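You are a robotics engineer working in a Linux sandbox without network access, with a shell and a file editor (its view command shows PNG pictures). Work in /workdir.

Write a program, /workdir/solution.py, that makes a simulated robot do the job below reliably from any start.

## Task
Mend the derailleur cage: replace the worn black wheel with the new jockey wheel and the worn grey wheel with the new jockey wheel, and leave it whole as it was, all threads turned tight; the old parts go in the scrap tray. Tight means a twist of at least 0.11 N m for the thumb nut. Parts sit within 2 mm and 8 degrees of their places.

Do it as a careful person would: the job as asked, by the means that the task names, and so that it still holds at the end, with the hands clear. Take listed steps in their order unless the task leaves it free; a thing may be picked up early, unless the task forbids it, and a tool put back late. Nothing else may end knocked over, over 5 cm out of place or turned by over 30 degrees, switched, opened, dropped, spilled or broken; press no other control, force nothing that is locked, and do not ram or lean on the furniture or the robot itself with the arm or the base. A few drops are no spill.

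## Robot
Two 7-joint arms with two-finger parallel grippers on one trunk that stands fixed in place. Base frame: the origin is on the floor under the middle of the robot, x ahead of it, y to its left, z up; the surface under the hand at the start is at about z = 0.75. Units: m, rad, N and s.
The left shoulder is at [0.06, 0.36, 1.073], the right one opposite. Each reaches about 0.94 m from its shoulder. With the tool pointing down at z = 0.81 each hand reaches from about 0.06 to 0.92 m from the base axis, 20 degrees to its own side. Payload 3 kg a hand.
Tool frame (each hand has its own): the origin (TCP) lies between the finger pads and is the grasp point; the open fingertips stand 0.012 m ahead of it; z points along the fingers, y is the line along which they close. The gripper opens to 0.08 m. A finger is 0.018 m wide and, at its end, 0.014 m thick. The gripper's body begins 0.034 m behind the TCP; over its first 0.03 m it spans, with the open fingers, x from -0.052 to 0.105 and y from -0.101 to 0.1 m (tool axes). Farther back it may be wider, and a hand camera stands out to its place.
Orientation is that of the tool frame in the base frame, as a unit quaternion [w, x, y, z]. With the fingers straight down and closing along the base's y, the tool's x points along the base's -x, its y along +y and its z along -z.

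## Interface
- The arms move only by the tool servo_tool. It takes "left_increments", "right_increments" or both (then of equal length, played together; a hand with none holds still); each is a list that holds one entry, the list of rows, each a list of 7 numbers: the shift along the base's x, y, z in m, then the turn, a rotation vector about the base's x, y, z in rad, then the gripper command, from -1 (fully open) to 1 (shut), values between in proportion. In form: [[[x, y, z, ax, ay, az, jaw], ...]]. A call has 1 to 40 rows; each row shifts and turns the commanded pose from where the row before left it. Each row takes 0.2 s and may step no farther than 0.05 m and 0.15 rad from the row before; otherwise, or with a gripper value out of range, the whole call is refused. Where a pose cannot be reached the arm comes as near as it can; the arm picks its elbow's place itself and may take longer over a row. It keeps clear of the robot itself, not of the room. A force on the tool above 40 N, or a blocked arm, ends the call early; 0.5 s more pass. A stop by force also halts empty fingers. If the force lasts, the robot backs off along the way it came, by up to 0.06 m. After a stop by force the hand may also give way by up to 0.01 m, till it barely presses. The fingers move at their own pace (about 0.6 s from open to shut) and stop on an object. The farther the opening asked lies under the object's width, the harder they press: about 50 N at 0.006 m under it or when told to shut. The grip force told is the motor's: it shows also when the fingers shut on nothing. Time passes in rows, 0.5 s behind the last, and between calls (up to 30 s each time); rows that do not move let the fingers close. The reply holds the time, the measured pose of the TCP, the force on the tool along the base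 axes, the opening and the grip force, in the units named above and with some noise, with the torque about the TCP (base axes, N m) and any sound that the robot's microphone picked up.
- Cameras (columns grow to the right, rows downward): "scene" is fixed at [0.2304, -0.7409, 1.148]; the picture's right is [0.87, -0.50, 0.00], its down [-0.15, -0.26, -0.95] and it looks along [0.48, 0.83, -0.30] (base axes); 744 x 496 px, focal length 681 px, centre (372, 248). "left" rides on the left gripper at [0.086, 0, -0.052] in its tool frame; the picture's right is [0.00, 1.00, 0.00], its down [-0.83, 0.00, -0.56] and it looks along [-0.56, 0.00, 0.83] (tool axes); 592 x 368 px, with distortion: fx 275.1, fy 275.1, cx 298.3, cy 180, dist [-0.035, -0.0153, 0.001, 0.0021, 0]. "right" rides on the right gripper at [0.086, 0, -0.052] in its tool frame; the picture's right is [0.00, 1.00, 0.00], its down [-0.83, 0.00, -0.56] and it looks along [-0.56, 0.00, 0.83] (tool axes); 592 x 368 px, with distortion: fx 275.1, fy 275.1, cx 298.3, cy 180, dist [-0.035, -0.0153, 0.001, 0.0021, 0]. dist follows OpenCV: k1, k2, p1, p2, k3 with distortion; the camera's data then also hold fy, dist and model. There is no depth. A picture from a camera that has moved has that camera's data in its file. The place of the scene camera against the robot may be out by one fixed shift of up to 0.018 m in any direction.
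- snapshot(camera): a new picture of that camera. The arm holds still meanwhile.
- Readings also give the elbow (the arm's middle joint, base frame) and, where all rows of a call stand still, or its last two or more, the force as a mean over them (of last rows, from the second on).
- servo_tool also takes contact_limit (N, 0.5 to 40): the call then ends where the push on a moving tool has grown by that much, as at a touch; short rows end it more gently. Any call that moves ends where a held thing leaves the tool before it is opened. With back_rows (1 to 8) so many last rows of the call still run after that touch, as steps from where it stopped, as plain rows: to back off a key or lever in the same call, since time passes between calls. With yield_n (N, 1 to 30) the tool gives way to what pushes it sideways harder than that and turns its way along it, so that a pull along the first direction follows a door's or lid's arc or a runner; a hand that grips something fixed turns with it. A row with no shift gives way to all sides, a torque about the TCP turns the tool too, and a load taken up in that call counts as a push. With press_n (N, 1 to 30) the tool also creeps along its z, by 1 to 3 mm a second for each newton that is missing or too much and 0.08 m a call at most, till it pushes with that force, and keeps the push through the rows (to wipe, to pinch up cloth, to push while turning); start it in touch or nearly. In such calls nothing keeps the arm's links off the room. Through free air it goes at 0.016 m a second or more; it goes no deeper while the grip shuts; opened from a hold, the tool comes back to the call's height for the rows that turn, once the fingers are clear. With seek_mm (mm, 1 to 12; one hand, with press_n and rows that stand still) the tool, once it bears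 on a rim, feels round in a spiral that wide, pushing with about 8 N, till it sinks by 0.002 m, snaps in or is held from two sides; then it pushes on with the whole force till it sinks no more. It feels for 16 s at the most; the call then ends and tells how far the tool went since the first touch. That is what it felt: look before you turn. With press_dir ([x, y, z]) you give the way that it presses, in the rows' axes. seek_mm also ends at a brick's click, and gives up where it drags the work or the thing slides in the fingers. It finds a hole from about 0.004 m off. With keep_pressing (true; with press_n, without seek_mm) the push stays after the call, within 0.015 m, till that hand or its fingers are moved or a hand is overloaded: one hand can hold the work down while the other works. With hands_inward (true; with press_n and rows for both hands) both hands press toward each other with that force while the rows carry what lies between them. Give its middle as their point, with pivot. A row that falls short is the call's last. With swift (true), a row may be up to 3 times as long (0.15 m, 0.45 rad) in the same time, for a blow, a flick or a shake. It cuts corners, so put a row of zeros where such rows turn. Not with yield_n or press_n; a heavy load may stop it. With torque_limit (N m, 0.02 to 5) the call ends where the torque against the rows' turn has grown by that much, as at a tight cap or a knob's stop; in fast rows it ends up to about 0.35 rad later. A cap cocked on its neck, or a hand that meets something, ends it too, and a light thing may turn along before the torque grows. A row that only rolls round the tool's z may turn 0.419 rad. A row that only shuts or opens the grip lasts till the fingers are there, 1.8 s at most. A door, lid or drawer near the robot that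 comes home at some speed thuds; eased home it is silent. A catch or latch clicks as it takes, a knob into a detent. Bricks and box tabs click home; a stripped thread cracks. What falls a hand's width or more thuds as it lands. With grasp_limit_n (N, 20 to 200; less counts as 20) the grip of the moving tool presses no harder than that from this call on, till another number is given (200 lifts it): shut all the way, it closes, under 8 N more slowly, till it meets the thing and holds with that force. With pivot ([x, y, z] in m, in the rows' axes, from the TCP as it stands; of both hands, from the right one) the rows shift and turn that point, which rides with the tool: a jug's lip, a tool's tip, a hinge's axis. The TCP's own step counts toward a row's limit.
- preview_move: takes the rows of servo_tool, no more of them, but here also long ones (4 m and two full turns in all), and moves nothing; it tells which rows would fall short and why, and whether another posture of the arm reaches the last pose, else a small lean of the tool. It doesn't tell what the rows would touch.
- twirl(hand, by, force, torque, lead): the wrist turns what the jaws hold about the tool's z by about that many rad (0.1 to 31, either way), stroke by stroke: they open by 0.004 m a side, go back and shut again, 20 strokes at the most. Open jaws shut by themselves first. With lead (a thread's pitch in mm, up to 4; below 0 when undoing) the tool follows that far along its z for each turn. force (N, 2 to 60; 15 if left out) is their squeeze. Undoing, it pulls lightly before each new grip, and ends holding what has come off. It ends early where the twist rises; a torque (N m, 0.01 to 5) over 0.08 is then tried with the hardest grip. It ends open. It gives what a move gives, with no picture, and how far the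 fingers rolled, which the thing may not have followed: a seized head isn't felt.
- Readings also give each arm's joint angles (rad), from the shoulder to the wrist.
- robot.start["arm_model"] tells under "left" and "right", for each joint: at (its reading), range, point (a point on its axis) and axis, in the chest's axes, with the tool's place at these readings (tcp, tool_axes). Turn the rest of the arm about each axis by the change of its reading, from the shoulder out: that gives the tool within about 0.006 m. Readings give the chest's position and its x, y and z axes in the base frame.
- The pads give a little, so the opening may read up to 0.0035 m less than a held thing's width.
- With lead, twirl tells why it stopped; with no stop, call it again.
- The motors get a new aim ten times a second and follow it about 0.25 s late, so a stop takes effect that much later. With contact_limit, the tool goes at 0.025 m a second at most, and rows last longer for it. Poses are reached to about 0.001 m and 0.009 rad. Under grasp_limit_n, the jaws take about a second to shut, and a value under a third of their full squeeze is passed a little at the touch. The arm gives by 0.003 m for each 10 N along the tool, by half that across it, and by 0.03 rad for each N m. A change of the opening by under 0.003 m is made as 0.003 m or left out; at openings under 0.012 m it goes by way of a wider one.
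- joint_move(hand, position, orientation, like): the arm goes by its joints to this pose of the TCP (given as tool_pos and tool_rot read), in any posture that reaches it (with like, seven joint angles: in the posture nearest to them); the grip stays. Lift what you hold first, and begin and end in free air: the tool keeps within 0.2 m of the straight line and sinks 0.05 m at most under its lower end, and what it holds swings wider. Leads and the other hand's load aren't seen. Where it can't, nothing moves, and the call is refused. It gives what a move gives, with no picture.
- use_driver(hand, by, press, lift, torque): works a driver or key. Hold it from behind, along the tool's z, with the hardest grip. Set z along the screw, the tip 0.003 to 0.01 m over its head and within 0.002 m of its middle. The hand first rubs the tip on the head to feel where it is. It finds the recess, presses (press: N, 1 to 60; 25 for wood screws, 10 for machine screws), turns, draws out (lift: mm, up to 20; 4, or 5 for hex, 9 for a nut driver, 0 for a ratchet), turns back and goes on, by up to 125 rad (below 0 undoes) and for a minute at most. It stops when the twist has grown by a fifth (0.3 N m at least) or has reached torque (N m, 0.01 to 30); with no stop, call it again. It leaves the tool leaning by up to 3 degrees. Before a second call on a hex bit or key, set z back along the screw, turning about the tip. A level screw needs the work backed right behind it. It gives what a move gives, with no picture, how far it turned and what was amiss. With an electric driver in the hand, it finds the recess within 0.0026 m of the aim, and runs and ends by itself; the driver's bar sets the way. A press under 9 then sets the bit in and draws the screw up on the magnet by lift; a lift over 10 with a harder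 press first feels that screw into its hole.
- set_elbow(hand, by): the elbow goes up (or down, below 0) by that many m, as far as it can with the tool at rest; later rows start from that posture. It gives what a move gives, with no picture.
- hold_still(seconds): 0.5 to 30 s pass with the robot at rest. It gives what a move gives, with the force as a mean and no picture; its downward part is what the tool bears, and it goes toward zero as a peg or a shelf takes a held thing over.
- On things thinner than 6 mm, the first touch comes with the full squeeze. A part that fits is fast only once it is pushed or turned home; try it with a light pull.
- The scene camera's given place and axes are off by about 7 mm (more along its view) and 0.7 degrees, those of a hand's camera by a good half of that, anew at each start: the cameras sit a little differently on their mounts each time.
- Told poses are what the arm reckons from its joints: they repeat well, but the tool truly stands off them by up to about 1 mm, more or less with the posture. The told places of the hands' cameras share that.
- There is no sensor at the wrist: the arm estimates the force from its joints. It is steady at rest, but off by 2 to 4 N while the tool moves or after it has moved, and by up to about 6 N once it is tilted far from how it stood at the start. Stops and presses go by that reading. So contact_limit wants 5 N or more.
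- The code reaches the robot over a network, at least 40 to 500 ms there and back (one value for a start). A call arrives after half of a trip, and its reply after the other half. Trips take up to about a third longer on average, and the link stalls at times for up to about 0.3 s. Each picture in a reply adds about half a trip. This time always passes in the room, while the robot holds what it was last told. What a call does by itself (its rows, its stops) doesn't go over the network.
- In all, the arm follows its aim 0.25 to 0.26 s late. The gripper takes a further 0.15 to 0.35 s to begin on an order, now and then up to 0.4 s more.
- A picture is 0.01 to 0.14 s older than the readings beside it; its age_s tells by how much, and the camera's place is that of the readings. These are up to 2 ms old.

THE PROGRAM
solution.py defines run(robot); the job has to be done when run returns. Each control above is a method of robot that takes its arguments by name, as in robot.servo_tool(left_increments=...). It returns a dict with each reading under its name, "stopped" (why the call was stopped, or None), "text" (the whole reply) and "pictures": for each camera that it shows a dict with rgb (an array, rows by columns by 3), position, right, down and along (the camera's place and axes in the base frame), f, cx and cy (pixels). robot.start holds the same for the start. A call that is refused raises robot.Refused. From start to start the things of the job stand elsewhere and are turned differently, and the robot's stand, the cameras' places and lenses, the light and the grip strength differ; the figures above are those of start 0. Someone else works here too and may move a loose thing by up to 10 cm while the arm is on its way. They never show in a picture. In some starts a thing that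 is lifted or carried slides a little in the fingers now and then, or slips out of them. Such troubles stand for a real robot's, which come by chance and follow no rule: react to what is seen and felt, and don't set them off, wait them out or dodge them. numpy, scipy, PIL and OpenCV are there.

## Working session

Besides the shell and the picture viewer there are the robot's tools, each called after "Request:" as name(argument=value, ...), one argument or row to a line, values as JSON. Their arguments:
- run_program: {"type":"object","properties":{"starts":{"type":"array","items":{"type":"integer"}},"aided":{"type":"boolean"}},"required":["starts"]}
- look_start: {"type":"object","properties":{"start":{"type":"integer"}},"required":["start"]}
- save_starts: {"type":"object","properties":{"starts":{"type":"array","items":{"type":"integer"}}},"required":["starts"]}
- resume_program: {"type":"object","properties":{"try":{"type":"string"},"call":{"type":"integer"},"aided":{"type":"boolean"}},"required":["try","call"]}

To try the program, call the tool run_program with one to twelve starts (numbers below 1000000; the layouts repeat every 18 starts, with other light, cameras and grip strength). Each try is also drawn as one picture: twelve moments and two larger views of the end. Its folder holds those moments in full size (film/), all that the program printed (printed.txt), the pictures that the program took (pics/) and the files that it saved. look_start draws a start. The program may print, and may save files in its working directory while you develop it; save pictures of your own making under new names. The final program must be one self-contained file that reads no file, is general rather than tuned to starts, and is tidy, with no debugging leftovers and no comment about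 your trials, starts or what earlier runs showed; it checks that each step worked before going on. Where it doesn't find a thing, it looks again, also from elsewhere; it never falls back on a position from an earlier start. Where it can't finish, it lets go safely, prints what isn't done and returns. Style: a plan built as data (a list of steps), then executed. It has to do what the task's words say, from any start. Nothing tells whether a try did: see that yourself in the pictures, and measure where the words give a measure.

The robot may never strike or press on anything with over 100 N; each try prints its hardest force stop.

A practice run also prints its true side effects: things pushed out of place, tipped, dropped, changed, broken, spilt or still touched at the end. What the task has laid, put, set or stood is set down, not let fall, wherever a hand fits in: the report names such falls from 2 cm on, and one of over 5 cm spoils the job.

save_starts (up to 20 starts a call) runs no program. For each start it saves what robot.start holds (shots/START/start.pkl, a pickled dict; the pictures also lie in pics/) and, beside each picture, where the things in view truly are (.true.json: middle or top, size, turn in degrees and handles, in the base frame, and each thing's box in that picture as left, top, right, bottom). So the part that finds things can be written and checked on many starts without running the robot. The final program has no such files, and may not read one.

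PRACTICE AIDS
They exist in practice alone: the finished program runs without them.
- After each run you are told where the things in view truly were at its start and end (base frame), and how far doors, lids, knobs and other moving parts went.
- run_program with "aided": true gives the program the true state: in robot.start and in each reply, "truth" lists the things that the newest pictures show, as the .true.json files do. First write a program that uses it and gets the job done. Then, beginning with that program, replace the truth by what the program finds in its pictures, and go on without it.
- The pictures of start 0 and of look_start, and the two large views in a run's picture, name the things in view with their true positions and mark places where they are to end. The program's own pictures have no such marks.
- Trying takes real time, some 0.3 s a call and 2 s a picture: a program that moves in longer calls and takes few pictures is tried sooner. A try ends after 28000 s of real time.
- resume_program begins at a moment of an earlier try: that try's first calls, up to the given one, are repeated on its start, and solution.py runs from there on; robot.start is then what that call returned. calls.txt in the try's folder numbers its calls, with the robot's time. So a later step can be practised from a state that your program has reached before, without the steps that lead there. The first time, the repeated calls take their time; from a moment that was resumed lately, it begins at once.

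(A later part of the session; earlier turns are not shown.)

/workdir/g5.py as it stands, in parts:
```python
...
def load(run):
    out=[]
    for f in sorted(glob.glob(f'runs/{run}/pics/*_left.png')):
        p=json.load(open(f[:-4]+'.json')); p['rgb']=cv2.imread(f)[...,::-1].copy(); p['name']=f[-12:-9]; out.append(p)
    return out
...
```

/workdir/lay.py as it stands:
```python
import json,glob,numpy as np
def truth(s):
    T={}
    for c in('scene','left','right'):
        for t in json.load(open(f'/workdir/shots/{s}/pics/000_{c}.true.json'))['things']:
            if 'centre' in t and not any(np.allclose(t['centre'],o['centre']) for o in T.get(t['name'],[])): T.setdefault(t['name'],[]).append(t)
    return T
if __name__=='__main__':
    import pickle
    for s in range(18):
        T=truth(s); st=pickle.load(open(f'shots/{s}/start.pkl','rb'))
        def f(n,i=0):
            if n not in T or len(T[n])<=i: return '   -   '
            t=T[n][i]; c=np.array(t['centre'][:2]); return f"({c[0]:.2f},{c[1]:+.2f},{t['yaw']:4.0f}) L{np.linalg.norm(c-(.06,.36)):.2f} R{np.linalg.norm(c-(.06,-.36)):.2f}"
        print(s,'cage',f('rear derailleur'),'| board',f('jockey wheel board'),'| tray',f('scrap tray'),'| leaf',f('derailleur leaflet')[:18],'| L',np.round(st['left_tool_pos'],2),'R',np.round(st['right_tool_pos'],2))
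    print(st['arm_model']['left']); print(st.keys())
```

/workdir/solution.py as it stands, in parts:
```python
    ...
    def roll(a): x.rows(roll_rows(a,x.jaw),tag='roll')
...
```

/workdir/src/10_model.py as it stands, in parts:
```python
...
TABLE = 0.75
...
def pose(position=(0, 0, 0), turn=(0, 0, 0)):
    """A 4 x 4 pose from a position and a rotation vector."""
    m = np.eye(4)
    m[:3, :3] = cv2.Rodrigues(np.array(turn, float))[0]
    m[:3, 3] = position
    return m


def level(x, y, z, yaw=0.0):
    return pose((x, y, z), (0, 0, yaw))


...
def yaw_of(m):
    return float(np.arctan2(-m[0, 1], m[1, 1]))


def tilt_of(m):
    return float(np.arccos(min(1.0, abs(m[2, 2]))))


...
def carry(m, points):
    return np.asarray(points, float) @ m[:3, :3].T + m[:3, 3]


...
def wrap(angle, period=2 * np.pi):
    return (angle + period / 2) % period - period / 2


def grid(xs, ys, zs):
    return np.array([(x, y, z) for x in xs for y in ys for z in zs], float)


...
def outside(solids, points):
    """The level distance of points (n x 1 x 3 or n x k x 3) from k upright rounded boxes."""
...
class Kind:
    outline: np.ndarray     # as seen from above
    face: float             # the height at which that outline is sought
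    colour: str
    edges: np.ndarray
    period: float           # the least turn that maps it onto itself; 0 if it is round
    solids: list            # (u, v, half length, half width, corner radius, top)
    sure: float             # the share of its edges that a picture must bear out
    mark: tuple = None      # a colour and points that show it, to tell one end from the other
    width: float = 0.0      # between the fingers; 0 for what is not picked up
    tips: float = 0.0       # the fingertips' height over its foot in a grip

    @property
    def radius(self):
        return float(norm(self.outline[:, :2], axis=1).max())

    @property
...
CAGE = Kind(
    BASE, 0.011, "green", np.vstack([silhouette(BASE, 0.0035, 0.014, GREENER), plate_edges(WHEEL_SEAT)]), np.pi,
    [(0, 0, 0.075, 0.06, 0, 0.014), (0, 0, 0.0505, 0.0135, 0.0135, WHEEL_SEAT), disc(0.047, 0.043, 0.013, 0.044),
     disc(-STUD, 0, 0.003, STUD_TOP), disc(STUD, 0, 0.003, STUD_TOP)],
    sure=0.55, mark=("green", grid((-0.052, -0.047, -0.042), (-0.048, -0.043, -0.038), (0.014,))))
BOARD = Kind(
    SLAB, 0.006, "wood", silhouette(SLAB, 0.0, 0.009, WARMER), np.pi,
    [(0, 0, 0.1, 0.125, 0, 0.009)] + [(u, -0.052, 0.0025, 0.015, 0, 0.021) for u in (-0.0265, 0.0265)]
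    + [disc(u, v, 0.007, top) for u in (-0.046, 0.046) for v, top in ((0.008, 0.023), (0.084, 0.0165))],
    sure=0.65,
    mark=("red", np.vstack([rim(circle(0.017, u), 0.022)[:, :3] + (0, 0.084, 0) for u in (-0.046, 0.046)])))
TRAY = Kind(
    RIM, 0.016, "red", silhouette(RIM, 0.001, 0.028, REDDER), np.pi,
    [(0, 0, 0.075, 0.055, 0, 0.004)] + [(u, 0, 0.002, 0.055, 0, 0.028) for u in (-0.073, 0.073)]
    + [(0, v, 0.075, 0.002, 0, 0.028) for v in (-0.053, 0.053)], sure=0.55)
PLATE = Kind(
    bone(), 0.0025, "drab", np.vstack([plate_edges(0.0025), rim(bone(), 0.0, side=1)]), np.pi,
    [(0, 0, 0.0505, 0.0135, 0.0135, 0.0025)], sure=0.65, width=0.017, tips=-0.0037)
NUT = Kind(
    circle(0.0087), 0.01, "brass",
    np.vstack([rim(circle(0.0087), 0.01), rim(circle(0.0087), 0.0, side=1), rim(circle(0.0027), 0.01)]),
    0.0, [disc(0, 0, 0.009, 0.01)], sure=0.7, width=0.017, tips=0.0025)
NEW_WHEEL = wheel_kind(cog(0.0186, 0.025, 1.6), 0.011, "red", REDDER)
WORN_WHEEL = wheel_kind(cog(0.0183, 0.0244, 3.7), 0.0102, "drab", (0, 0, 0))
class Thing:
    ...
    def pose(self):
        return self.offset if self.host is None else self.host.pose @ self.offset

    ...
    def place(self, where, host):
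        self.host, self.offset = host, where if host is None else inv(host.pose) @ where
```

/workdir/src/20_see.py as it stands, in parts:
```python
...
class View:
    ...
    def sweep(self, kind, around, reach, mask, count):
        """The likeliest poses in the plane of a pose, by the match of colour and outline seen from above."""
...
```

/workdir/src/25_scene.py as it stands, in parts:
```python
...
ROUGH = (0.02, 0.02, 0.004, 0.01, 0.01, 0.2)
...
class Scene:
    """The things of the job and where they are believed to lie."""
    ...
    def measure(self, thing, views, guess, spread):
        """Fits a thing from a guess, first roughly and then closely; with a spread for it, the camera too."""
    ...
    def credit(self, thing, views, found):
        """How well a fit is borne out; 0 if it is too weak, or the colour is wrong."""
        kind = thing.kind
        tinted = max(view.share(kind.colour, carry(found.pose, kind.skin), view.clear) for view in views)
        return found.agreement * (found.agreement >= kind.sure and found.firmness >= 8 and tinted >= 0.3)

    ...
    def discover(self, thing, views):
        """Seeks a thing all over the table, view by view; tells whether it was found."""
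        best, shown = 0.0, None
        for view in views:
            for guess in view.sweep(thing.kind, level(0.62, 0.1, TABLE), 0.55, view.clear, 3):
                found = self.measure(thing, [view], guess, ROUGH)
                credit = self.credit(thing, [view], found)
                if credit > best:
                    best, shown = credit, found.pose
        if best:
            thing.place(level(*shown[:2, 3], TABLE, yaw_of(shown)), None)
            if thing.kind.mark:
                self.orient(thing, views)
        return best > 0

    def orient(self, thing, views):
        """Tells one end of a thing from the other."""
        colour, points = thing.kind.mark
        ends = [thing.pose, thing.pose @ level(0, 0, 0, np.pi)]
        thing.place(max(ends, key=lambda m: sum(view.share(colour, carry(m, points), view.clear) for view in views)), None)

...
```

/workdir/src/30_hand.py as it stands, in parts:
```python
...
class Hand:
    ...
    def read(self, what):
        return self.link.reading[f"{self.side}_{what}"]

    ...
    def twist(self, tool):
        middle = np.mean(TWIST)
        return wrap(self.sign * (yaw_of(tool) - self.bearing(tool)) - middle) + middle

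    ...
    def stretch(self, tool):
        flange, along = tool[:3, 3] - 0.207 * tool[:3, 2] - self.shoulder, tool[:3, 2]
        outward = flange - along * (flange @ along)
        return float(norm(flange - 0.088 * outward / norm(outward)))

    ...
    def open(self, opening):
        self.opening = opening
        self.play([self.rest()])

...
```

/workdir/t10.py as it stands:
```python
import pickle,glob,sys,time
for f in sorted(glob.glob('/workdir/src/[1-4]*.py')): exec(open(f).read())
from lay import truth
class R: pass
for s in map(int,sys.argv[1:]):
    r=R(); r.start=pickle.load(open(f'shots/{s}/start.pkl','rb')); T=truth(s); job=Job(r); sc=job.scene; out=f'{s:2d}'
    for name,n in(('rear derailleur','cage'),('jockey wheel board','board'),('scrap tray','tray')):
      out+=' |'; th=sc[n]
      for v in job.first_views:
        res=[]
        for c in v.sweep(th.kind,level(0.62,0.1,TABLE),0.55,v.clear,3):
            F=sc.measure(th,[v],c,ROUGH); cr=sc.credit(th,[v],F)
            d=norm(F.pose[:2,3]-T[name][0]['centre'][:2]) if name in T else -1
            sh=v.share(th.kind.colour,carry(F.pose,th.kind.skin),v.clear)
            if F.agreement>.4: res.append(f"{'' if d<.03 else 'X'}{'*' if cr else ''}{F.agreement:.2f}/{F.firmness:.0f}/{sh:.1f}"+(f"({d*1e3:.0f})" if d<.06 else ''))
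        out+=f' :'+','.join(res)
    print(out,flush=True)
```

View /workdir/start0/pics/000_scene.png

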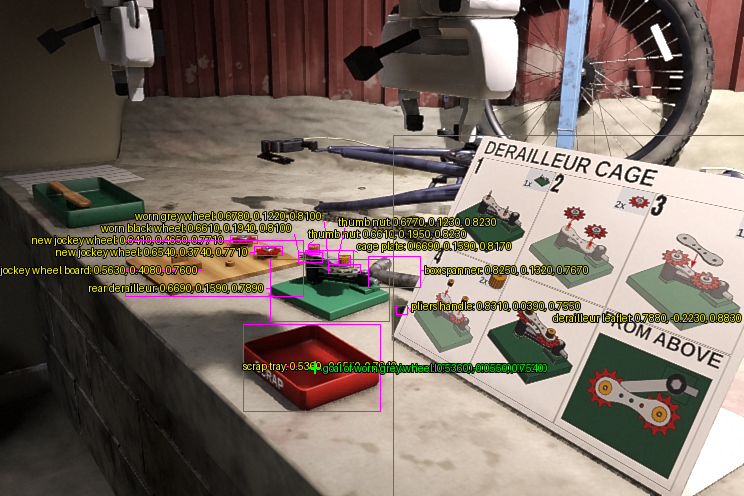

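View /workdir/start0/pics/000_left.png

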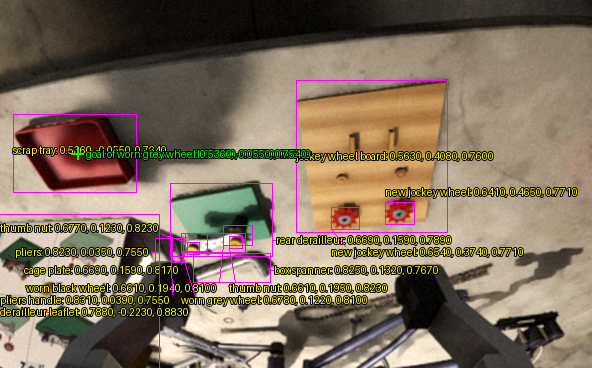

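```bash
cd /workdir && df -h . | tail -1 && cat runs/007_start0/calls.txt | head -12 && cat runs/007_start0/printed.txt | head -20 && python t10.py 0 1 2 3 4 5 6 7 8 9 10 11 12 13 14 15 16 17
```

```text
/dev/vda        252G  2.2G   80G   3% /
1 3.8 s servo_tool
2 6.7 s servo_tool
3 9.1 s servo_tool
4 11.0 s servo_tool
5 11.2 s snapshot
6 14.4 s servo_tool
7 15.8 s servo_tool
8 16.0 s snapshot
9 32.5 s twirl
10 32.7 s snapshot
11 33.0 s snapshot
12 34.2 s servo_tool
 0 | :*0.85/184/0.8(5) :*0.76/150/0.8(6),X0.44/92/0.7 | :*0.98/42/0.8(5),X0.42/1/0.6,X0.44/0/0.5 : | : :
 1 | :*0.79/35/0.9(9) :*0.85/237/0.8(3),X*0.61/77/1.0,X0.47/43/0.7 | :*1.00/100/0.9(4),X0.44/12/0.5 : | :X*0.97/26/1.0(34) :*1.00/37/1.0(3)
 2 | :*0.73/188/0.7(9),X*0.82/14/0.9 :*0.76/158/0.8(1) | :*1.00/50/0.8(-1000) :0.78/3/0.6(-1000) | :*0.97/26/1.0(27) :*1.00/29/1.0(4),X0.54/6/0.7(44),X0.47/10/0.7(56)
 3 | :*0.60/162/0.7(5) :X0.42/110/0.7,*0.77/200/0.7(11) | :*0.99/98/0.9(2),X0.54/2/0.9 : | : :*1.00/38/1.0(9),X0.43/1/0.8(44)
 4 | :*0.72/168/0.7(5) :X0.49/144/0.9,*0.79/206/0.8(10) | :*0.99/98/0.8(2),X0.55/6/0.9 :X0.43/12/0.4(49) | : :*1.00/37/1.0(8)
 5 | :*0.81/187/0.9(3) :*0.85/242/0.7(2),X0.49/150/1.0,X0.43/100/0.8 | :*1.00/96/0.8(4),X0.43/11/0.5 : | :X0.42/3/0.7(40),X0.94/0/1.0(40) :*1.00/37/1.0(3)
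 6 | :*0.91/230/0.8(2),X0.46/82/0.5 :*0.75/165/0.8(7) | :*0.99/60/0.8(2),X0.53/7/1.0 : | :*1.00/27/1.0(3),*0.99/24/1.0(4),X0.44/13/0.6 :*1.00/37/1.0(6)
 7 | : :*0.91/223/0.8(6) | :*1.00/50/0.9(6),X0.58/1/1.0 :1.00/0/0.8(1) | :*0.97/26/1.0(25) :*0.98/27/1.0(12)
 8 | :*0.72/191/0.7(9) :*0.75/177/0.8(10),X0.41/90/0.6 | :*1.00/100/0.8(4),X0.47/1/0.8 : | :1.00/0/1.0(25),X0.42/4/0.6(37),X0.51/14/0.7(47) :
 9 | :*0.71/193/0.7(5) : | :*1.00/99/0.9(9) : | : :*1.00/37/1.0(4)
10 | :*0.75/186/0.8(5) :*0.74/153/0.8(8) | :*1.00/100/0.8(4),X0.60/9/0.9 : | :0.88/0/1.0(18) :*1.00/37/1.0(7)
11 | :X0.48/23/1.0,*0.84/229/0.6(8) :*0.81/247/0.7(4),X0.45/67/0.8 | :*1.00/50/0.8(6),X0.55/1/1.0 : | : :*1.00/39/1.0(3)
12 | :*0.74/160/0.9(3) :*0.74/163/0.9(6) | :*1.00/86/0.8(1),X0.44/6/0.7,X0.48/4/0.6 : | : :*0.97/22/1.0(9)
13 | : :*0.74/145/0.8(1),X0.44/23/0.9,X*0.70/26/0.9 | :X*0.70/44/0.5(37),X*0.66/16/1.0(45) : | : :*1.00/37/1.0(0)
14 | :*0.80/205/0.7(8),X0.46/55/0.4 :*0.69/162/0.9(5) | :*0.99/63/0.9(7),X0.61/10/1.0,X0.45/1/0.6 : | : :*1.00/38/1.0(3)
15 | :*0.79/225/0.7(6) :X*0.72/28/1.0,*0.80/202/0.9(6) | :*1.00/80/0.9(4),X0.56/2/1.0 : | :*1.00/10/1.0(24),X0.78/0/1.0(32),X0.53/13/0.6(53) :*1.00/37/1.0(5)
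16 | :*0.72/175/0.7(7) :X0.45/136/1.0,*0.77/148/0.8(3) | :*1.00/95/0.9(8),X0.50/9/0.7 : | : :*0.98/28/1.0(4),X0.42/8/0.6
17 | :*0.86/226/0.8(3),X*0.80/22/1.0 :*0.87/206/0.7(4),X0.46/89/0.8 | :*1.00/99/0.8(2),X0.57/5/0.9 :*1.00/38/0.8(8) | : :*1.00/38/1.0(4)
```

```bash
cd /workdir && python - <<'E'
import re
p='src/10_model.py'; s=open(p).read()
s=s.replace("""    mark: tuple = None      # a colour""","""    plain: float = 0.0      # that share times the fit's firmness, for it to be told from all else on the table
    mark: tuple = None      # a colour""")
s=s.replace("sure=0.55, mark=(\"green\"","sure=0.55, plain=85, mark=(\"green\"")
s=s.replace("    sure=0.65,\n    mark=(\"red\"","    sure=0.7, plain=45,\n    mark=(\"red\"")
s=s.replace("for v in (-0.053, 0.053)], sure=0.55)","for v in (-0.053, 0.053)], sure=0.7, plain=29)")
open(p,'w').write(s)
p='src/25_scene.py'; s=open(p).read()
old=s[s.index("        best, shown = 0.0, None"):s.index("    def orient")]
new='''        best, shown = thing.kind.plain, None
        for view in views:
            for guess in view.sweep(thing.kind, level(0.62, 0.1, TABLE), 0.55, view.clear, 3):
                found = self.measure(thing, [view], guess, ROUGH)
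                worth = self.credit(thing, [view], found) * found.firmness
                if worth > best:
                    best, shown = worth, found.pose
        if shown is not None:
            thing.place(level(*shown[:2, 3], TABLE, yaw_of(shown)), None)
            if thing.kind.mark:
                self.orient(thing, views)
        return shown is not None

'''
s=s.replace(old,new)
open(p,'w').write(s)
E
mkdir -p dev && cat > dev/shim.py <<'E'


# ================================================================ DEV SHIM
import sys as _sys, pickle as _pickle, time as _time, traceback as _tb, os as _os
np.set_printoptions(precision=4, suppress=True, linewidth=200)
_NAMES = {CAGE: ['rear derailleur'], BOARD: ['jockey wheel board'], TRAY: ['scrap tray'], NUT: ['thumb nut'], PLATE: ['cage plate'],
          NEW_WHEEL: ['new jockey wheel'], WORN_WHEEL: ['worn black wheel', 'worn grey wheel']}
_HALF = {NUT: .005, PLATE: .00125, NEW_WHEEL: .0047, WORN_WHEEL: .0047}
class _D: log = _sys.stdout; rec = None; job = None; fits = []
def _log(*a): print(*a, file=_D.log, flush=True)
def _strip(r):
    r = dict(r); r['pictures'] = {k: dict(p, rgb=cv2.imencode('.png', p['rgb'])[1]) for k, p in (r.get('pictures') or {}).items()}
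    return r
def _unstrip(r):
    r = dict(r); r['pictures'] = {k: dict(p, rgb=cv2.imdecode(p['rgb'], 1)) for k, p in r['pictures'].items()}
    return r
def _load(path):
    out = []
    with open(path, 'rb') as f:
        try:
            while True: out.append(_pickle.load(f))
        except (EOFError, _pickle.UnpicklingError): pass
    return out
class _Rec:
    """Records calls; with past, replays these first."""
    def __init__(self, robot, past=None, save=True):
        self.robot, self.Refused, self.past, self.n, self.t = robot, robot.Refused, past or [], 0, 0.0
        self.start = _unstrip(self.past[0][2]) if past else robot.start
        self.f = open('calls.pkl', 'wb') if save else None
        self.truth = self.start.get('truth'); self.dump(('start', {}, _strip(self.start)))
    def dump(self, x):
        if self.f: _pickle.dump(x, self.f); self.f.flush()
    def __getattr__(self, name):
        def call(**kw):
            self.n += 1
            if self.n < len(self.past):
                n0, kw0, r = self.past[self.n]
                if n0 != name: raise SystemExit(f'replay differs at call {self.n}: {n0} then, {name} now')
                if isinstance(r, str): self.dump((name, kw, r)); raise self.Refused(r)
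                r = _unstrip(r)
            else:
                try: r = getattr(self.robot, name)(**kw)
                except self.Refused as e:
                    self.dump((name, kw, str(e))); _log(f'  #{self.n} {name} REFUSED {e}'); raise
            self.dump((name, kw, _strip(r)))
            if name == 'snapshot':
                self.truth = r.get('truth'); _log(f'  #{self.n} snap {kw["camera"]}'); return r
            side = kw.get('hand') or ('left' if 'left_increments' in kw else 'right'); self.t = r['time_s']
            rows = np.array(kw.get(side + '_increments', [[[0] * 7]])[0]); opts = {k: v for k, v in kw.items() if 'increments' not in k and k != 'hand'}
            m = pose(r[side + '_tool_pos'], Rotation.from_quat(np.roll(r[side + '_tool_rot'], -1)).as_rotvec())
            _log(f"  #{self.n} t{r['time_s']:.0f} {side[0]} {'' if name == 'servo_tool' else name}{len(rows)}r d{np.round(rows[:, :3].sum(0) * 1e3, 1)} a{rows[:, 5].sum():.2f} {opts or ''}"
                 f" -> {m[:3, 3]} yaw{yaw_of(m):.2f} tilt{tilt_of(m):.2f} w{r[side + '_gripper_width']:.4f} F{np.array(r[side + '_force'])} Tz{r[side + '_wrist_torque'][2]} j7 {r[side + '_joint angles'][6]}"
                 + (f" STOP {r['stopped']}" if r['stopped'] else '') + ''.join(' | ' + l for l in r['text'].split('\n') if l.startswith('sound')))
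            return r
        return call
def _versus(thing):
    m = thing.pose; s = f'{m[:3, 3]} yaw{np.degrees(yaw_of(m)):.1f} tilt{np.degrees(tilt_of(m)):.1f}'
    ts = [t for t in _D.rec.truth or [] if t['name'] in _NAMES[thing.kind] and 'centre' in t]
    if ts:
        c = carry(m, (0, 0, _HALF.get(thing.kind, 0)))
        t = min(ts, key=lambda t: norm(np.array(t['centre']) - c)); e = (c - t['centre']) * 1e3
        if thing.kind not in _HALF: e = e[:2]
        s += f" ERR{np.round(e, 1)} dyaw{np.degrees(wrap(yaw_of(m) - np.radians(t['yaw']), thing.kind.period or 7)):.1f} (true yaw{t['yaw']} tilt{t['tilt']})"
    return s
def _wrap(cls, name, after):
    f = getattr(cls, name)
    def g(self, *a, **k):
        t = _time.process_time(); r = f(self, *a, **k); after(self, r, _time.process_time() - t, *a, **k); return r
    setattr(cls, name, g)
def _fits():
    s = ' '.join(_D.fits[-8:]); _D.fits.clear(); return s
_wrap(Scene, 'credit', lambda s, r, t, th, v, F: _D.fits.append(f"{'*' if r else ''}{F.agreement:.2f}/{F.firmness:.0f}"))
_wrap(Scene, 'find', lambda s, r, t, th, *a, **k: _log(f" find {th.name}: {'OK' if r else 'FAILED'} {_versus(th)} [{_fits()}] {t:.1f}s"))
_wrap(Scene, 'discover', lambda s, r, t, th, *a: _log(f" discover {th.name}: {_versus(th) if r else 'FAILED'} [{_fits()}] {t:.1f}s"))
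_wrap(Scene, 'check_hold', lambda s, r, t, h, v: _log(f" hold {h.load.name}: off{h.load.offset[:3, 3] * 1e3} {_versus(h.load)} {t:.1f}s"))
_wrap(Job, 'calibrate', lambda s, r, t, *a: _log(f" calibrated {s.hand.side} {s.hand.camera.error * 1e3} {_versus(s.scene['cage'])} {t:.1f}s"))
_wrap(Job, 'best_grip', lambda s, r, t, th, *a: _log(f" grip {th.name}: cost {r[0]:.1f} " + (f"{r[1].side} twist{r[1].twist(r[2]):.2f} lean{tilt_of(r[2]):.2f} stretch{r[1].stretch(r[2]):.3f} at{r[2][:3, 3]}" if r[1] else '') + f" {t:.1f}s"))
_execute, _run = execute, run
def print(*a, **k):
    import builtins
    if 'file' in k: return builtins.print(*a, **k)
    builtins.print(*a, **k)
    if _D.log is not _sys.stdout: builtins.print('!!', *a, file=_D.log, flush=True)
def execute(job, step):
    _D.job = job; _log(f'== {step.words} (t{_D.rec.t:.0f})'); return _execute(job, step)
def run(robot):
    _D.log = open('log.txt', 'w')
    past = _load(_RESUME[0])[:_RESUME[1] + 1] if _RESUME else None
    _D.rec = _Rec(robot, past)
    try: _run(_D.rec)
    except Exception: _log(_tb.format_exc()); raise
    _log(f'== end (t{_D.rec.t:.0f})')
_RESUME = None
E
cat > build.sh <<'E'
#!/bin/sh
# build.sh [dev]
cd /workdir
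if [ "$1" = dev ]; then cat src/*.py dev/shim.py > solution.py; else cat src/*.py > solution.py; fi
python -c "import ast;ast.parse(open('solution.py').read())" && wc -l solution.py
E
chmod +x build.sh && ./build.sh dev
cat > replay.py <<'E'
"""replay.py RUN [own]: replays a recorded try through the current sources (or its own solution.py)."""
import sys,glob
def setup(run,own=False):
    G={}
    src=open(f'/workdir/runs/{run}/solution.py').read() if own else ''.join(open(f).read() for f in sorted(glob.glob('/workdir/src/*.py')))+open('/workdir/dev/shim.py').read()
    open('/workdir/tmp/replayed.py','w').write(src)
    G['__name__']='__main__'; exec(compile(src,'/workdir/tmp/replayed.py','exec'),G)
    class Dead:
        class Refused(Exception): pass
        def __getattr__(s,n): raise SystemExit('end of record')
    past=G['_load'](f'/workdir/runs/{run}/calls.pkl')
    return G,Dead(),past
def upto(run,n,own=False,quiet=True):
    G,dead,past=setup(run,own)
    if quiet: G['_D'].log=open('/dev/null','w')
    G['_D'].rec=G['_Rec'](dead,past[:n+1],False)
    try: G['_run'](G['_D'].rec)
    except SystemExit as e: print('stopped:',e,G['_D'].rec.n)
    G['_D'].log=sys.stdout
    return G,G['_D'].job,past
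if __name__=='__main__':
    upto(sys.argv[1],10**6,len(sys.argv)>2,False)
E
cat > fake.py <<'E'
"""A kinematic stand-in robot: catches plain bugs (shows the start picture only)."""
import pickle,sys,replay,numpy as np
E
python - <<'E'
import pickle
st=pickle.load(open('/workdir/shots/0/start.pkl','rb')); print(st.keys()); print(st['text'][:1500]); print(st['arm_model']['left']['point'])
E
```

```text
1203 solution.py
dict_keys(['stopped', 'text', 'time_s', 'left_tool_pos', 'left_tool_rot', 'left_force', 'left_wrist_torque', 'left_gripper_width', 'left_finger_force', 'left_joint angles', 'left_elbow', 'right_tool_pos', 'right_tool_rot', 'right_force', 'right_wrist_torque', 'right_gripper_width', 'right_finger_force', 'right_joint angles', 'right_elbow', 'chest position', 'chest axes', 'pictures', 'arm_model'])
time_s: 0.0
left_tool_pos: [0.4233, 0.2931, 1.0707]
left_tool_rot: [0.0, 0.001, 1.0, 0.0]
left_force: [-0.1, 0.1, 0.0]
left_wrist_torque: [-0.03, -0.02, -0.03]
left_gripper_width: 0.0799
left_finger_force: 0.0
left_joint angles: [0.089, -0.559, 0.087, 2.615, 0.052, 1.084, 0.138]
left_elbow: [-0.038, 0.3612, 1.3851]
right_tool_pos: [0.6609, -0.1318, 1.0528]
right_tool_rot: [0.0, 0.0, 1.0, 0.0]
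right_force: [0.0, 0.0, 0.0]
right_wrist_torque: [0.0, 0.0, 0.0]
right_gripper_width: 0.0799
right_finger_force: 0.1
right_joint angles: [0.288, 0.302, 0.086, 1.714, -0.03, 1.127, 0.382]
right_elbow: [0.2232, -0.3041, 1.35]
chest position: [0.0001, -0.0002, 1.0731]
chest axes: [[1.0, -0.0003, 0.0], [0.0003, 1.0, 0.0], [0.0, 0.0, 1.0]]
[[0.06, 0.36, 0.0], [0.06, 0.36, 0.0], [-0.1067, 0.3748, 0.2681], [-0.0378, 0.3614, 0.3116], [0.3359, 0.3051, 0.2049], [0.3359, 0.3051, 0.2049], [0.423, 0.293, 0.0978]]
```

```bash
cd /workdir && python - <<'E'
from lay import truth
T=truth(0)
for n,ts in T.items():
    for t in ts: print({k:v for k,v in t.items() if k!='box'})
import collections
print(collections.Counter(n for s in range(18) for n in truth(s)))
E
python lay.py | head -18 | cut -c1-170
```

```text
{'name': 'rear derailleur', 'centre': [0.669, 0.159, 0.789], 'size': [0.15, 0.12, 0.078], 'yaw': -77.0, 'tilt': 0, 'foot_top_z': [0.75, 0.827]}
{'name': 'new jockey wheel', 'centre': [0.641, 0.465, 0.771], 'size': [0.049, 0.049, 0.009], 'yaw': -81.0, 'tilt': 0, 'foot_top_z': [0.767, 0.776]}
{'name': 'new jockey wheel', 'centre': [0.654, 0.374, 0.771], 'size': [0.049, 0.049, 0.009], 'yaw': -81.0, 'tilt': 0, 'foot_top_z': [0.767, 0.776]}
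{'name': 'cage plate', 'centre': [0.669, 0.159, 0.817], 'size': [0.101, 0.027, 0.002], 'yaw': -77.0, 'tilt': 0, 'foot_top_z': [0.815, 0.818]}
{'name': 'thumb nut', 'centre': [0.661, 0.195, 0.823], 'size': [0.018, 0.018, 0.01], 'yaw': -77.0, 'tilt': 0, 'foot_top_z': [0.818, 0.828]}
{'name': 'thumb nut', 'centre': [0.677, 0.123, 0.823], 'size': [0.018, 0.018, 0.01], 'yaw': -77.0, 'tilt': 0, 'foot_top_z': [0.818, 0.828]}
{'name': 'worn black wheel', 'centre': [0.661, 0.194, 0.81], 'size': [0.048, 0.048, 0.009], 'yaw': -77.0, 'tilt': 0, 'foot_top_z': [0.806, 0.815]}
{'name': 'worn grey wheel', 'centre': [0.678, 0.122, 0.81], 'size': [0.048, 0.048, 0.009], 'yaw': -77.0, 'tilt': 0, 'foot_top_z': [0.806, 0.815]}
{'name': 'derailleur leaflet', 'centre': [0.788, -0.223, 0.883], 'size': [0.42, 0.193, 0.265], 'yaw': -86.0, 'tilt': 0, 'foot_top_z': [0.75, 1.015]}
{'name': 'scrap tray', 'centre': [0.536, -0.055, 0.764], 'size': [0.15, 0.11, 0.028], 'yaw': -83.0, 'tilt': 0, 'foot_top_z': [0.75, 0.778]}
{'name': 'jockey wheel board', 'centre': [0.563, 0.408, 0.76], 'size': [0.2, 0.25, 0.021], 'yaw': -81.0, 'tilt': 0, 'foot_top_z': [0.75, 0.771]}
{'name': 'pliers', 'centre': [0.823, 0.035, 0.755], 'size': [0.03, 0.19, 0.011], 'yaw': -83.0, 'tilt': 0, 'foot_top_z': [0.749, 0.761]}
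{'name': 'pliers handle', 'centre': [0.831, 0.039, 0.755], 'moves': 'turns', 'axis': [0.0, 0.0, -1.0], 'pivot': [0.855, 0.038, 0.755], 'now': -0.0, 'shut_open': [-6.0, 32.0]}
{'name': 'box spanner', 'centre': [0.825, 0.132, 0.767], 'size': [0.209, 0.024, 0.064], 'yaw': -66.0, 'tilt': 97, 'foot_top_z': [0.745, 0.79]}
Counter({'rear derailleur': 18, 'new jockey wheel': 18, 'cage plate': 18, 'thumb nut': 18, 'worn black wheel': 18, 'worn grey wheel': 18, 'scrap tray': 18, 'derailleur leaflet': 17, 'jockey wheel board': 17, 'pliers': 10, 'pliers handle': 10, 'box spanner': 8, 'derailleur cage': 5, 'broken spoke': 1})
0 cage (0.67,+0.16, -77) L0.64 R0.80 | board (0.56,+0.41, -81) L0.51 R0.92 | tray (0.54,-0.06, -83) L0.63 R0.57 | leaf (0.79,-0.22, -86)  | L [0.42 0.29 1.07] R [ 0.66 -0
1 cage (0.75,+0.10, -76) L0.74 R0.83 | board (0.67,+0.35, -92) L0.61 R0.93 | tray (0.65,-0.09, -87) L0.74 R0.65 | leaf (0.86,-0.31, -87)  | L [0.45 0.31 1.05] R [ 0.58 -0
2 cage (0.68,+0.02,-142) L0.71 R0.72 | board    -    | tray (0.55,-0.13,-120) L0.69 R0.54 | leaf (0.63,-0.41,-118)  | L [0.48 0.2  1.1 ] R [ 0.57 -0.17  0.99]
3 cage (0.66,+0.10,-163) L0.65 R0.75 | board (0.63,+0.31, -93) L0.57 R0.88 | tray (0.61,-0.14, -86) L0.74 R0.59 | leaf (0.84,-0.34, -90)  | L [0.56 0.32 1.1 ] R [ 0.64 -0
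4 cage (0.57,+0.20,-113) L0.54 R0.76 | board (0.54,+0.43, -78) L0.49 R0.93 | tray (0.54,-0.04, -82) L0.62 R0.58 | leaf (0.75,-0.20, -83)  | L [0.47 0.49 1.1 ] R [ 0.41 -0
5 cage (0.73,+0.15, -55) L0.70 R0.84 | board (0.67,+0.42, -83) L0.62 R0.99 | tray (0.67,-0.06, -84) L0.74 R0.68 | leaf (0.92,-0.24, -81)  | L [0.5  0.43 1.1 ] R [ 0.64 -0
6 cage (0.56,+0.33, -16) L0.51 R0.86 | board (0.44,+0.55, -68) L0.42 R0.98 | tray (0.62,+0.12, -57) L0.61 R0.74 | leaf    -    | L [0.42 0.51 1.03] R [0.48 0.04 1.  ]
7 cage (0.55,-0.11, -85) L0.68 R0.55 | board (0.65,+0.17, -99) L0.62 R0.79 | tray (0.70,-0.14,  79) L0.82 R0.68 | leaf (0.65,-0.56, -95)  | L [0.64 0.19 1.09] R [ 0.5  -0
8 cage (0.66,+0.04, -95) L0.68 R0.72 | board (0.61,+0.28, -88) L0.55 R0.85 | tray (0.52,-0.15, -95) L0.69 R0.50 | leaf (0.71,-0.39, -94)  | L [0.51 0.25 1.1 ] R [ 0.64 -0
9 cage (0.66,-0.18,-133) L0.81 R0.63 | board (0.71,+0.10,-102) L0.70 R0.80 | tray (0.52,-0.35,-105) L0.85 R0.46 | leaf (0.65,-0.60,-100)  | L [0.48 0.05 1.03] R [ 0.39 -0
10 cage (0.62,+0.09, -96) L0.62 R0.72 | board (0.57,+0.38, -87) L0.51 R0.89 | tray (0.60,-0.10, -80) L0.71 R0.61 | leaf (0.85,-0.28, -85)  | L [0.52 0.32 1.01] R [ 0.58 -
11 cage (0.63,+0.02, -22) L0.67 R0.68 | board (0.65,+0.23, -83) L0.60 R0.84 | tray (0.55,-0.24, -92) L0.77 R0.50 | leaf (0.76,-0.45, -85)  | L [0.63 0.31 1.06] R [ 0.57 -
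12 cage (0.67,+0.07,-137) L0.68 R0.75 | board (0.63,+0.37, -79) L0.57 R0.92 | tray (0.57,-0.12, -90) L0.70 R0.57 | leaf (0.80,-0.32, -84)  | L [0.51 0.3  1.  ] R [ 0.63 -
13 cage (0.55,+0.02,-114) L0.59 R0.62 | board (0.57,+0.28,-103) L0.51 R0.81 | tray (0.53,-0.18, -88) L0.71 R0.50 | leaf (0.74,-0.40, -88)  | L [0.63 0.27 1.09] R [ 0.48 -
14 cage (0.66,+0.17,-149) L0.63 R0.80 | board (0.53,+0.41, -81) L0.47 R0.90 | tray (0.58,-0.09, -77) L0.69 R0.59 | leaf (0.83,-0.23, -74)  | L [0.5  0.4  1.03] R [ 0.59 -
15 cage (0.66,+0.18,-137) L0.63 R0.81 | board (0.56,+0.39, -85) L0.50 R0.90 | tray (0.60,-0.03, -78) L0.67 R0.63 | leaf (0.87,-0.20, -77)  | L [0.51 0.36 1.06] R [ 0.55 -
16 cage (0.65,-0.01,-113) L0.70 R0.69 | board (0.70,+0.26, -83) L0.65 R0.89 | tray (0.64,-0.22, -90) L0.82 R0.59 | leaf (0.86,-0.42, -92)  | L [0.61 0.24 1.02] R [ 0.62 -
17 cage (0.58,-0.00, -79) L0.63 R0.63 | board (0.61,+0.25, -94) L0.56 R0.82 | tray (0.50,-0.25, -94) L0.75 R0.45 | leaf (0.70,-0.46, -90)  | L [0.55 0.27 1.04] R [ 0.51 -
```

```bash
cd /workdir && cat > fake.py <<'E'
"""A kinematic stand-in robot with mocked sight: catches plain bugs, checks the paths."""
import pickle,sys,glob,numpy as np
from lay import truth
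src=''.join(open(f).read() for f in sorted(glob.glob('/workdir/src/*.py')))+open('/workdir/dev/shim.py').read()
open('tmp/replayed.py','w').write(src); exec(compile(src,'tmp/replayed.py','exec'))
HULL=np.vstack([grid(np.linspace(-0.052,0.105,5),np.linspace(-.1,.1,5),(-.034,-.1)),grid((0.07,.115),(-.03,.03),(-.03,-.08)),grid((-.06,.06),(-.06,.06),(-.2,)),grid((0,),(-.05,.05),(.012,))])
class Fake:
    class Refused(Exception): pass
    def __init__(s,S):
        s.start=pickle.load(open(f'shots/{S}/start.pkl','rb')); s.r=dict(s.start,pictures={}); s.T=truth(S); s.near=9; s.hands=9; s.where=None
        s.m={h:pose(s.r[h+'_tool_pos'],Rotation.from_quat(np.roll(s.r[h+'_tool_rot'],-1)).as_rotvec()) for h in('left','right')}
    def snapshot(s,camera): return {'pictures':{camera:s.start['pictures'][camera]},'stopped':None,'text':''}
    def twirl(s,**k): s.r['time_s']+=15; return dict(s.r,stopped='the twist at the wrist rose to the torque asked for')
    def servo_tool(s,left_increments=None,right_increments=None,**k):
        h='left' if left_increments else 'right'; rows=(left_increments or right_increments)[0]; m=s.m[h].copy()
        assert 1<=len(rows)<=40
        for row in rows:
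            assert norm(row[:3])<=.05 and -1<=row[6]<=1,row
            assert norm(row[3:6])<=.15 or (norm(row[3:6])<=.419 and not any(row[:3])),row
            m[:3,3]+=row[:3]; m[:3,:3]=pose(turn=row[3:6])[:3,:3]@m[:3,:3]
            s.r['time_s']+=max(.2,norm(row[:3])/.025 if 'contact_limit' in k else 0)
            P=carry(m,HULL)
            for t in s.T.get('derailleur leaflet',[]):
                d=np.maximum(outside(np.array([(*t['centre'][:2],np.radians(t['yaw']),.21,.097,0,0)]),P[:,None])[:,0],P[:,2]-1.015).min()
                if d<s.near: s.near=d; s.where=(_D.rec.n,h)
            Q=carry(s.m['left' if h=='right' else 'right'],HULL); s.hands=min(s.hands,norm(P[:,None]-Q,axis=2).min())
        s.m[h]=m; w=(1-row[6])*.04
        for th in _D.job.scene.things.values():
            if th.kind.width and th.known and norm(carry(th.pose,(0,0,th.kind.face))-carry(m,(0,0,.008)))<.012 and (th.held or not any(x.load for x in _D.job.hands)):
                if w<.001 and (th.kind is not WORN_WHEEL or _D.job.scene['plate'].host is not _D.job.scene['cage']): w=max(w,th.kind.width)
        s.r['time_s']+=.9
        s.r.update({h+'_tool_pos':list(m[:3,3]),h+'_tool_rot':list(np.roll(Rotation.from_matrix(m[:3,:3]).as_quat(),1)),h+'_gripper_width':w})
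        return dict(s.r)
def disc_(self,thing,views):
    ts=F.T.get(_NAMES[thing.kind][0],[{'centre':[.70,.26],'yaw':-118}]); thing.place(level(*ts[0]['centre'][:2],TABLE,np.radians(ts[0]['yaw'])),None); return True
Scene.discover=disc_; Scene.find=lambda *a:True; Scene.orient=Scene.check_hold=lambda *a:None
Scene.measure=lambda s,t,v,g,sp:Fit(g,np.zeros(6),1,100)
class V:
    def __init__(s,p,c,tool,*a): s.tool=tool
View=V
for S in map(int,sys.argv[1:]):
    F=Fake(S); _D.log=open(f'tmp/fake{S}.txt','w'); _D.rec=_Rec(F,None,False); _strip=lambda r:r
    _run(_D.rec); print(S,'t',round(_D.rec.t),'calls',_D.rec.n,'leaflet',round(F.near,3),F.where,'hands',round(F.hands,3),flush=True)
E
time python fake.py 0 9 && cut -c1-150 tmp/fake0.txt | head -70
```

```text
Trying to undo the first nut: the first nut has left the fingers.
Trying to lay the first nut aside: the first nut has left the fingers.
Trying to lay the first nut aside: the first nut has left the fingers.
Trying to lay the first nut aside: the first nut has left the fingers.
Trying to lay the first nut aside: the first nut has left the fingers.
Trying to lay the first nut aside: the first nut has left the fingers.
Trying to lay the first nut aside: the first nut has left the fingers.
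Not done: lay the first nut aside; undo the second nut; lay the second nut aside; lay the plate aside; scrap the worn black wheel; fit a new wheel in its place; scrap the worn grey wheel; fit a new wheel in its place; put the plate back; set the first nut on its stud; tighten the first nut; set the second nut on its stud; tighten the second nut; take the hands clear.
0 t 264 calls 135 leaflet 0.034 (10, 'left') hands 0.082
Trying to undo the first nut: the first nut has left the fingers.
Trying to lay the first nut aside: the first nut has left the fingers.
Trying to lay the first nut aside: the first nut has left the fingers.
Trying to lay the first nut aside: the first nut has left the fingers.
Trying to lay the first nut aside: the first nut has left the fingers.
Trying to lay the first nut aside: the first nut has left the fingers.
Trying to lay the first nut aside: the first nut has left the fingers.
Not done: lay the first nut aside; undo the second nut; lay the second nut aside; lay the plate aside; scrap the worn black wheel; fit a new wheel in its place; scrap the worn grey wheel; fit a new wheel in its place; put the plate back; set the first nut on its stud; tighten the first nut; set the second nut on its stud; tighten the second nut; take the hands clear.
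9 t 272 calls 136 leaflet 0.047 (50, 'right') hands 0.082
== find the cage, the board and the tray (t0)
  #1 t4 r 17r d[-310.9 -318.2   47.2] a-0.30  -> [ 0.35 -0.45  1.1 ] yaw-0.30 tilt0.00 w0.0800 F[0. 0. 0.] Tz0.0 j7 0.382
  #2 t6 l 5r d[-3.3 56.9 29.3] a0.00  -> [0.42 0.35 1.1 ] yaw0.00 tilt0.00 w0.0800 F[-0.1  0.1  0. ] Tz-0.03 j7 0.138
  #3 snap left
  #4 t9 l 11r d[   0. -250.    0.] a0.00  -> [0.42 0.1  1.1 ] yaw0.00 tilt0.00 w0.0800 F[-0.1  0.1  0. ] Tz-0.03 j7 0.138
  #5 snap left
  #6 t12 l 11r d[   0. -250.    0.] a0.00  -> [ 0.42 -0.15  1.1 ] yaw0.00 tilt0.00 w0.0800 F[-0.1  0.1  0. ] Tz-0.03 j7 0.138
  #7 snap left
== undo the first nut (t12)
 grip first nut: cost 3.1 left twist0.78 lean0.00 stretch0.536 at[0.6607 0.1951 0.8322] 0.1s
  #8 t17 l 19r d[ 249.  309. -150.] a-0.32  -> [0.669 0.159 0.95 ] yaw-0.32 tilt0.00 w0.0800 F[-0.1  0.1  0. ] Tz-0.03 j7 0.138
  #9 snap left
  #10 t21 l 17r d[ -0.   0. -60.] a1.70  -> [0.669 0.159 0.89 ] yaw1.38 tilt0.00 w0.0800 F[-0.1  0.1  0. ] Tz-0.03 j7 0.138
  #11 snap left
  #12 t25 l 12r d[-0.  0. 40.] a-0.96  -> [0.669 0.159 0.93 ] yaw0.42 tilt0.00 w0.0800 F[-0.1  0.1  0. ] Tz-0.03 j7 0.138
  #13 snap left
  #14 t28 l 12r d[ -0.   0. -40.] a-0.96  -> [0.669 0.159 0.89 ] yaw-0.54 tilt0.00 w0.0800 F[-0.1  0.1  0. ] Tz-0.03 j7 0.138
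  #15 snap left
  #16 t31 l 12r d[-0.  0. 40.] a-0.96  -> [0.669 0.159 0.93 ] yaw-1.50 tilt0.00 w0.0800 F[-0.1  0.1  0. ] Tz-0.03 j7 0.138
  #17 snap left
  #18 t35 l 12r d[ -0.   0. -40.] a-0.96  -> [0.669 0.159 0.89 ] yaw-2.46 tilt0.00 w0.0800 F[-0.1  0.1  0. ] Tz-0.03 j7 0.138
  #19 snap left
  #20 t38 l 12r d[-0.  0. 40.] a-0.96  -> [0.669 0.159 0.93 ] yaw2.86 tilt0.00 w0.0800 F[-0.1  0.1  0. ] Tz-0.03 j7 0.138
  #21 snap left
 calibrated left [0. 0. 0. 0. 0. 0.] [0.669 0.159 0.75 ] yaw-77.0 tilt0.0 0.0s
 grip first nut: cost 3.9 left twist-0.93 lean0.00 stretch0.536 at[0.6607 0.1951 0.8322] 0.1s
  #22 t40 l 6r d[ 1.8 79.9 -9.8] a0.05  -> [0.6708 0.2389 0.9202] yaw2.92 tilt0.00 w0.0290 F[-0.1  0.1  0. ] Tz-0.03 j7 0.138
  #23 snap left
  #24 t42 l 5r d[-10.1 -43.9 -30. ] a-0.00  -> [0.6607 0.1951 0.8902] yaw2.92 tilt0.00 w0.0290 F[-0.1  0.1  0. ] Tz-0.03 j7 0.138
  #25 snap left
 grip first nut: cost 3.9 left twist-0.93 lean0.00 stretch0.536 at[0.6607 0.1951 0.8322] 0.1s
  #26 t43 l 2r d[ 0. -0.  0.] a-0.00  -> [0.6607 0.1951 0.8902] yaw2.92 tilt0.00 w0.0290 F[-0.1  0.1  0. ] Tz-0.03 j7 0.138
  #27 t47 l 12r d[  0.   0. -58.] a0.00 {'contact_limit': 7} -> [0.6607 0.1951 0.8322] yaw2.92 tilt0.00 w0.0290 F[-0.1  0.1  0. ] Tz-0.03 j7 0.138
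  #28 t48 l 1r d[0. 0. 0.] a0.00 {'grasp_limit_n': 200} -> [0.6607 0.1951 0.8322] yaw2.92 tilt0.00 w0.0170 F[-0.1  0.1  0. ] Tz-0.03 j7 0.138
  #29 t54 l 28r d[0.  0.  0.6] a0.00  -> [0.6607 0.1951 0.8328] yaw2.92 tilt0.00 w0.0290 F[-0.1  0.1  0. ] Tz-0.03 j7 0.138
  #30 t55 l 1r d[0. 0. 0.] a0.00 {'grasp_limit_n': 200} -> [0.6607 0.1951 0.8328] yaw2.92 tilt0.00 w0.0170 F[-0.1  0.1  0. ] Tz-0.03 j7 0.138
  #31 t62 l 28r d[0.  0.  0.6] a0.00  -> [0.6607 0.1951 0.8334] yaw2.92 tilt0.00 w0.0290 F[-0.1  0.1  0. ] Tz-0.03 j7 0.138
  #32 t63 l 1r d[0. 0. 0.] a0.00 {'grasp_limit_n': 200} -> [0.6607 0.1951 0.8334] yaw2.92 tilt0.00 w0.0170 F[-0.1  0.1  0. ] Tz-0.03 j7 0.138
  #33 t69 l 28r d[0.  0.  0.6] a0.00  -> [0.6607 0.1951 0.834 ] yaw2.92 tilt0.00 w0.0290 F[-0.1  0.1  0. ] Tz-0.03 j7 0.138
  #34 t70 l 1r d[0. 0. 0.] a0.00 {'grasp_limit_n': 200} -> [0.6607 0.1951 0.834 ] yaw2.92 tilt0.00 w0.0170 F[-0.1  0.1  0. ] Tz-0.03 j7 0.138
  #35 t77 l 28r d[0.  0.  0.6] a0.00  -> [0.6607 0.1951 0.8346] yaw2.92 tilt0.00 w0.0290 F[-0.1  0.1  0. ] Tz-0.03 j7 0.138
  #36 t78 l 1r d[0. 0. 0.] a0.00 {'grasp_limit_n': 200} -> [0.6607 0.1951 0.8346] yaw2.92 tilt0.00 w0.0170 F[-0.1  0.1  0. ] Tz-0.03 j7 0.138
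  #37 t85 l 28r d[0.  0.  0.6] a0.00  -> [0.6607 0.1951 0.8353] yaw2.92 tilt0.00 w0.0290 F[-0.1  0.1  0. ] Tz-0.03 j7 0.138
  #38 t86 l 1r d[0. 0. 0.] a0.00 {'grasp_limit_n': 200} -> [0.6607 0.1951 0.8353] yaw2.92 tilt0.00 w0.0170 F[-0.1  0.1  0. ] Tz-0.03 j7 0.138
  #39 t92 l 28r d[0.  0.  0.6] a0.00  -> [0.6607 0.1951 0.8359] yaw2.92 tilt0.00 w0.0290 F[-0.1  0.1  0. ] Tz-0.03 j7 0.138
  #40 t93 l 1r d[0. 0. 0.] a0.00 {'grasp_limit_n': 200} -> [0.6607 0.1951 0.8359] yaw2.92 tilt0.00 w0.0170 F[-0.1  0.1  0. ] Tz-0.03 j7 0.138
  #41 t100 l 28r d[0.  0.  0.6] a0.00  -> [0.6607 0.1951 0.8365] yaw2.92 tilt0.00 w0.0290 F[-0.1  0.1  0. ] Tz-0.03 j7 0.138
  #42 t101 l 1r d[0. 0. 0.] a0.00 {'grasp_limit_n': 200} -> [0.6607 0.1951 0.8365] yaw2.92 tilt0.00 w0.0170 F[-0.1  0.1  0. ] Tz-0.03 j7 0.138
  #43 t107 l 28r d[0.  0.  0.6] a0.00  -> [0.6607 0.1951 0.8371] yaw2.92 tilt0.00 w0.0290 F[-0.1  0.1  0. ] Tz-0.03 j7 0.138
  #44 t108 l 1r d[0. 0. 0.] a0.00 {'grasp_limit_n': 200} -> [0.6607 0.1951 0.8371] yaw2.92 tilt0.00 w0.0170 F[-0.1  0.1  0. ] Tz-0.03 j7 0.138
  #45 t112 l 14r d[0. 0. 0.] a4.80  -> [0.6607 0.1951 0.8371] yaw1.43 tilt0.00 w0.0170 F[-0.1  0.1  0. ] Tz-0.03 j7 0.138
  #46 t114 l 7r d[ 0.  0. 25.] a0.00 {'contact_limit': 7} -> [0.6607 0.1951 0.8621] yaw1.43 tilt0.00 w0.0000 F[-0.1  0.1  0. ] Tz-0.03 j7 0.138
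!! Trying to undo the first nut: the first nut has left the fingers.
  #47 t116 l 1r d[0. 0. 0.] a0.00  -> [0.6607 0.1951 0.8621] yaw1.43 tilt0.00 w0.0120 F[-0.1  0.1  0. ] Tz-0.03 j7 0.138
  #48 t117 l 2r d[ 0.  0. 30.] a0.00  -> [0.6607 0.1951 0.8921] yaw1.43 tilt0.00 w0.0120 F[-0.1  0.1  0. ] Tz-0.03 j7 0.138
== lay the first nut aside (t117)
  #49 t122 l 22r d[-42.4  33.4 117.9] a-2.06  -> [0.6183 0.2285 1.01  ] yaw-0.63 tilt0.00 w0.0120 F[-0.1  0.1  0. ] Tz-0.03 j7 0.138
  #50 snap left
  #51 t125 l 9r d[-11.1 -40.6   0. ] a0.73  -> [0.6072 0.1879 1.01  ] yaw0.10 tilt0.00 w0.0120 F[-0.1  0.1  0. ] Tz-0.03 j7 0.138
  #52 snap left
 grip first nut: cost 366.2 left twist-0.93 lean0.00 stretch0.544 at[0.6607 0.1951 0.7645] 0.6s
  #53 t129 l 17r d[  11.6   -9.1 -140. ] a-1.30  -> [0.6187 0.1788 0.87  ] yaw-1.20 tilt0.00 w0.0290 F[-0.1  0.1  0. ] Tz-0.03 j7 0.138
  #54 snap left
  #55 t131 l 6r d[ 42.   16.3 -47.5] a-0.00  -> [0.6607 0.1951 0.8225] yaw-1.20 tilt0.00 w0.0290 F[-0.1  0.1  0. ] Tz-0.03 j7 0.138
  #56 snap left
 grip first nut: cost 366.0 left twist-0.93 lean0.00 stretch0.544 at[0.6607 0.1951 0.7645] 0.6s
  #57 t133 l 2r d[0. 0. 0.] a0.00  -> [0.6607 0.1951 0.8225] yaw-1.20 tilt0.00 w0.0290 F[-0.1  0.1  0. ] Tz-0.03 j7 0.138
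  #58 t136 l 12r d[  0.   0. -58.] a0.00 {'contact_limit': 7} -> [0.6607 0.1951 0.7645] yaw-1.20 tilt0.00 w0.0290 F[-0.1  0.1  0. ] Tz-0.03 j7 0.138
  #59 t137 l 1r d[0. 0. 0.] a0.00 {'grasp_limit_n': 200} -> [0.6607 0.1951 0.7645] yaw-1.20 tilt0.00 w0.0170 F[-0.1  0.1  0. ] Tz-0.03 j7 0.138
  #60 t139 l 7r d[ 0.  0. 25.] a0.00 {'contact_limit': 7} -> [0.6607 0.1951 0.7895] yaw-1.20 tilt0.00 w0.0000 F[-0.1  0.1  0. ] Tz-0.03 j7 0.138
real	0m16.168s
user	0m16.025s
sys	0m0.104s
```

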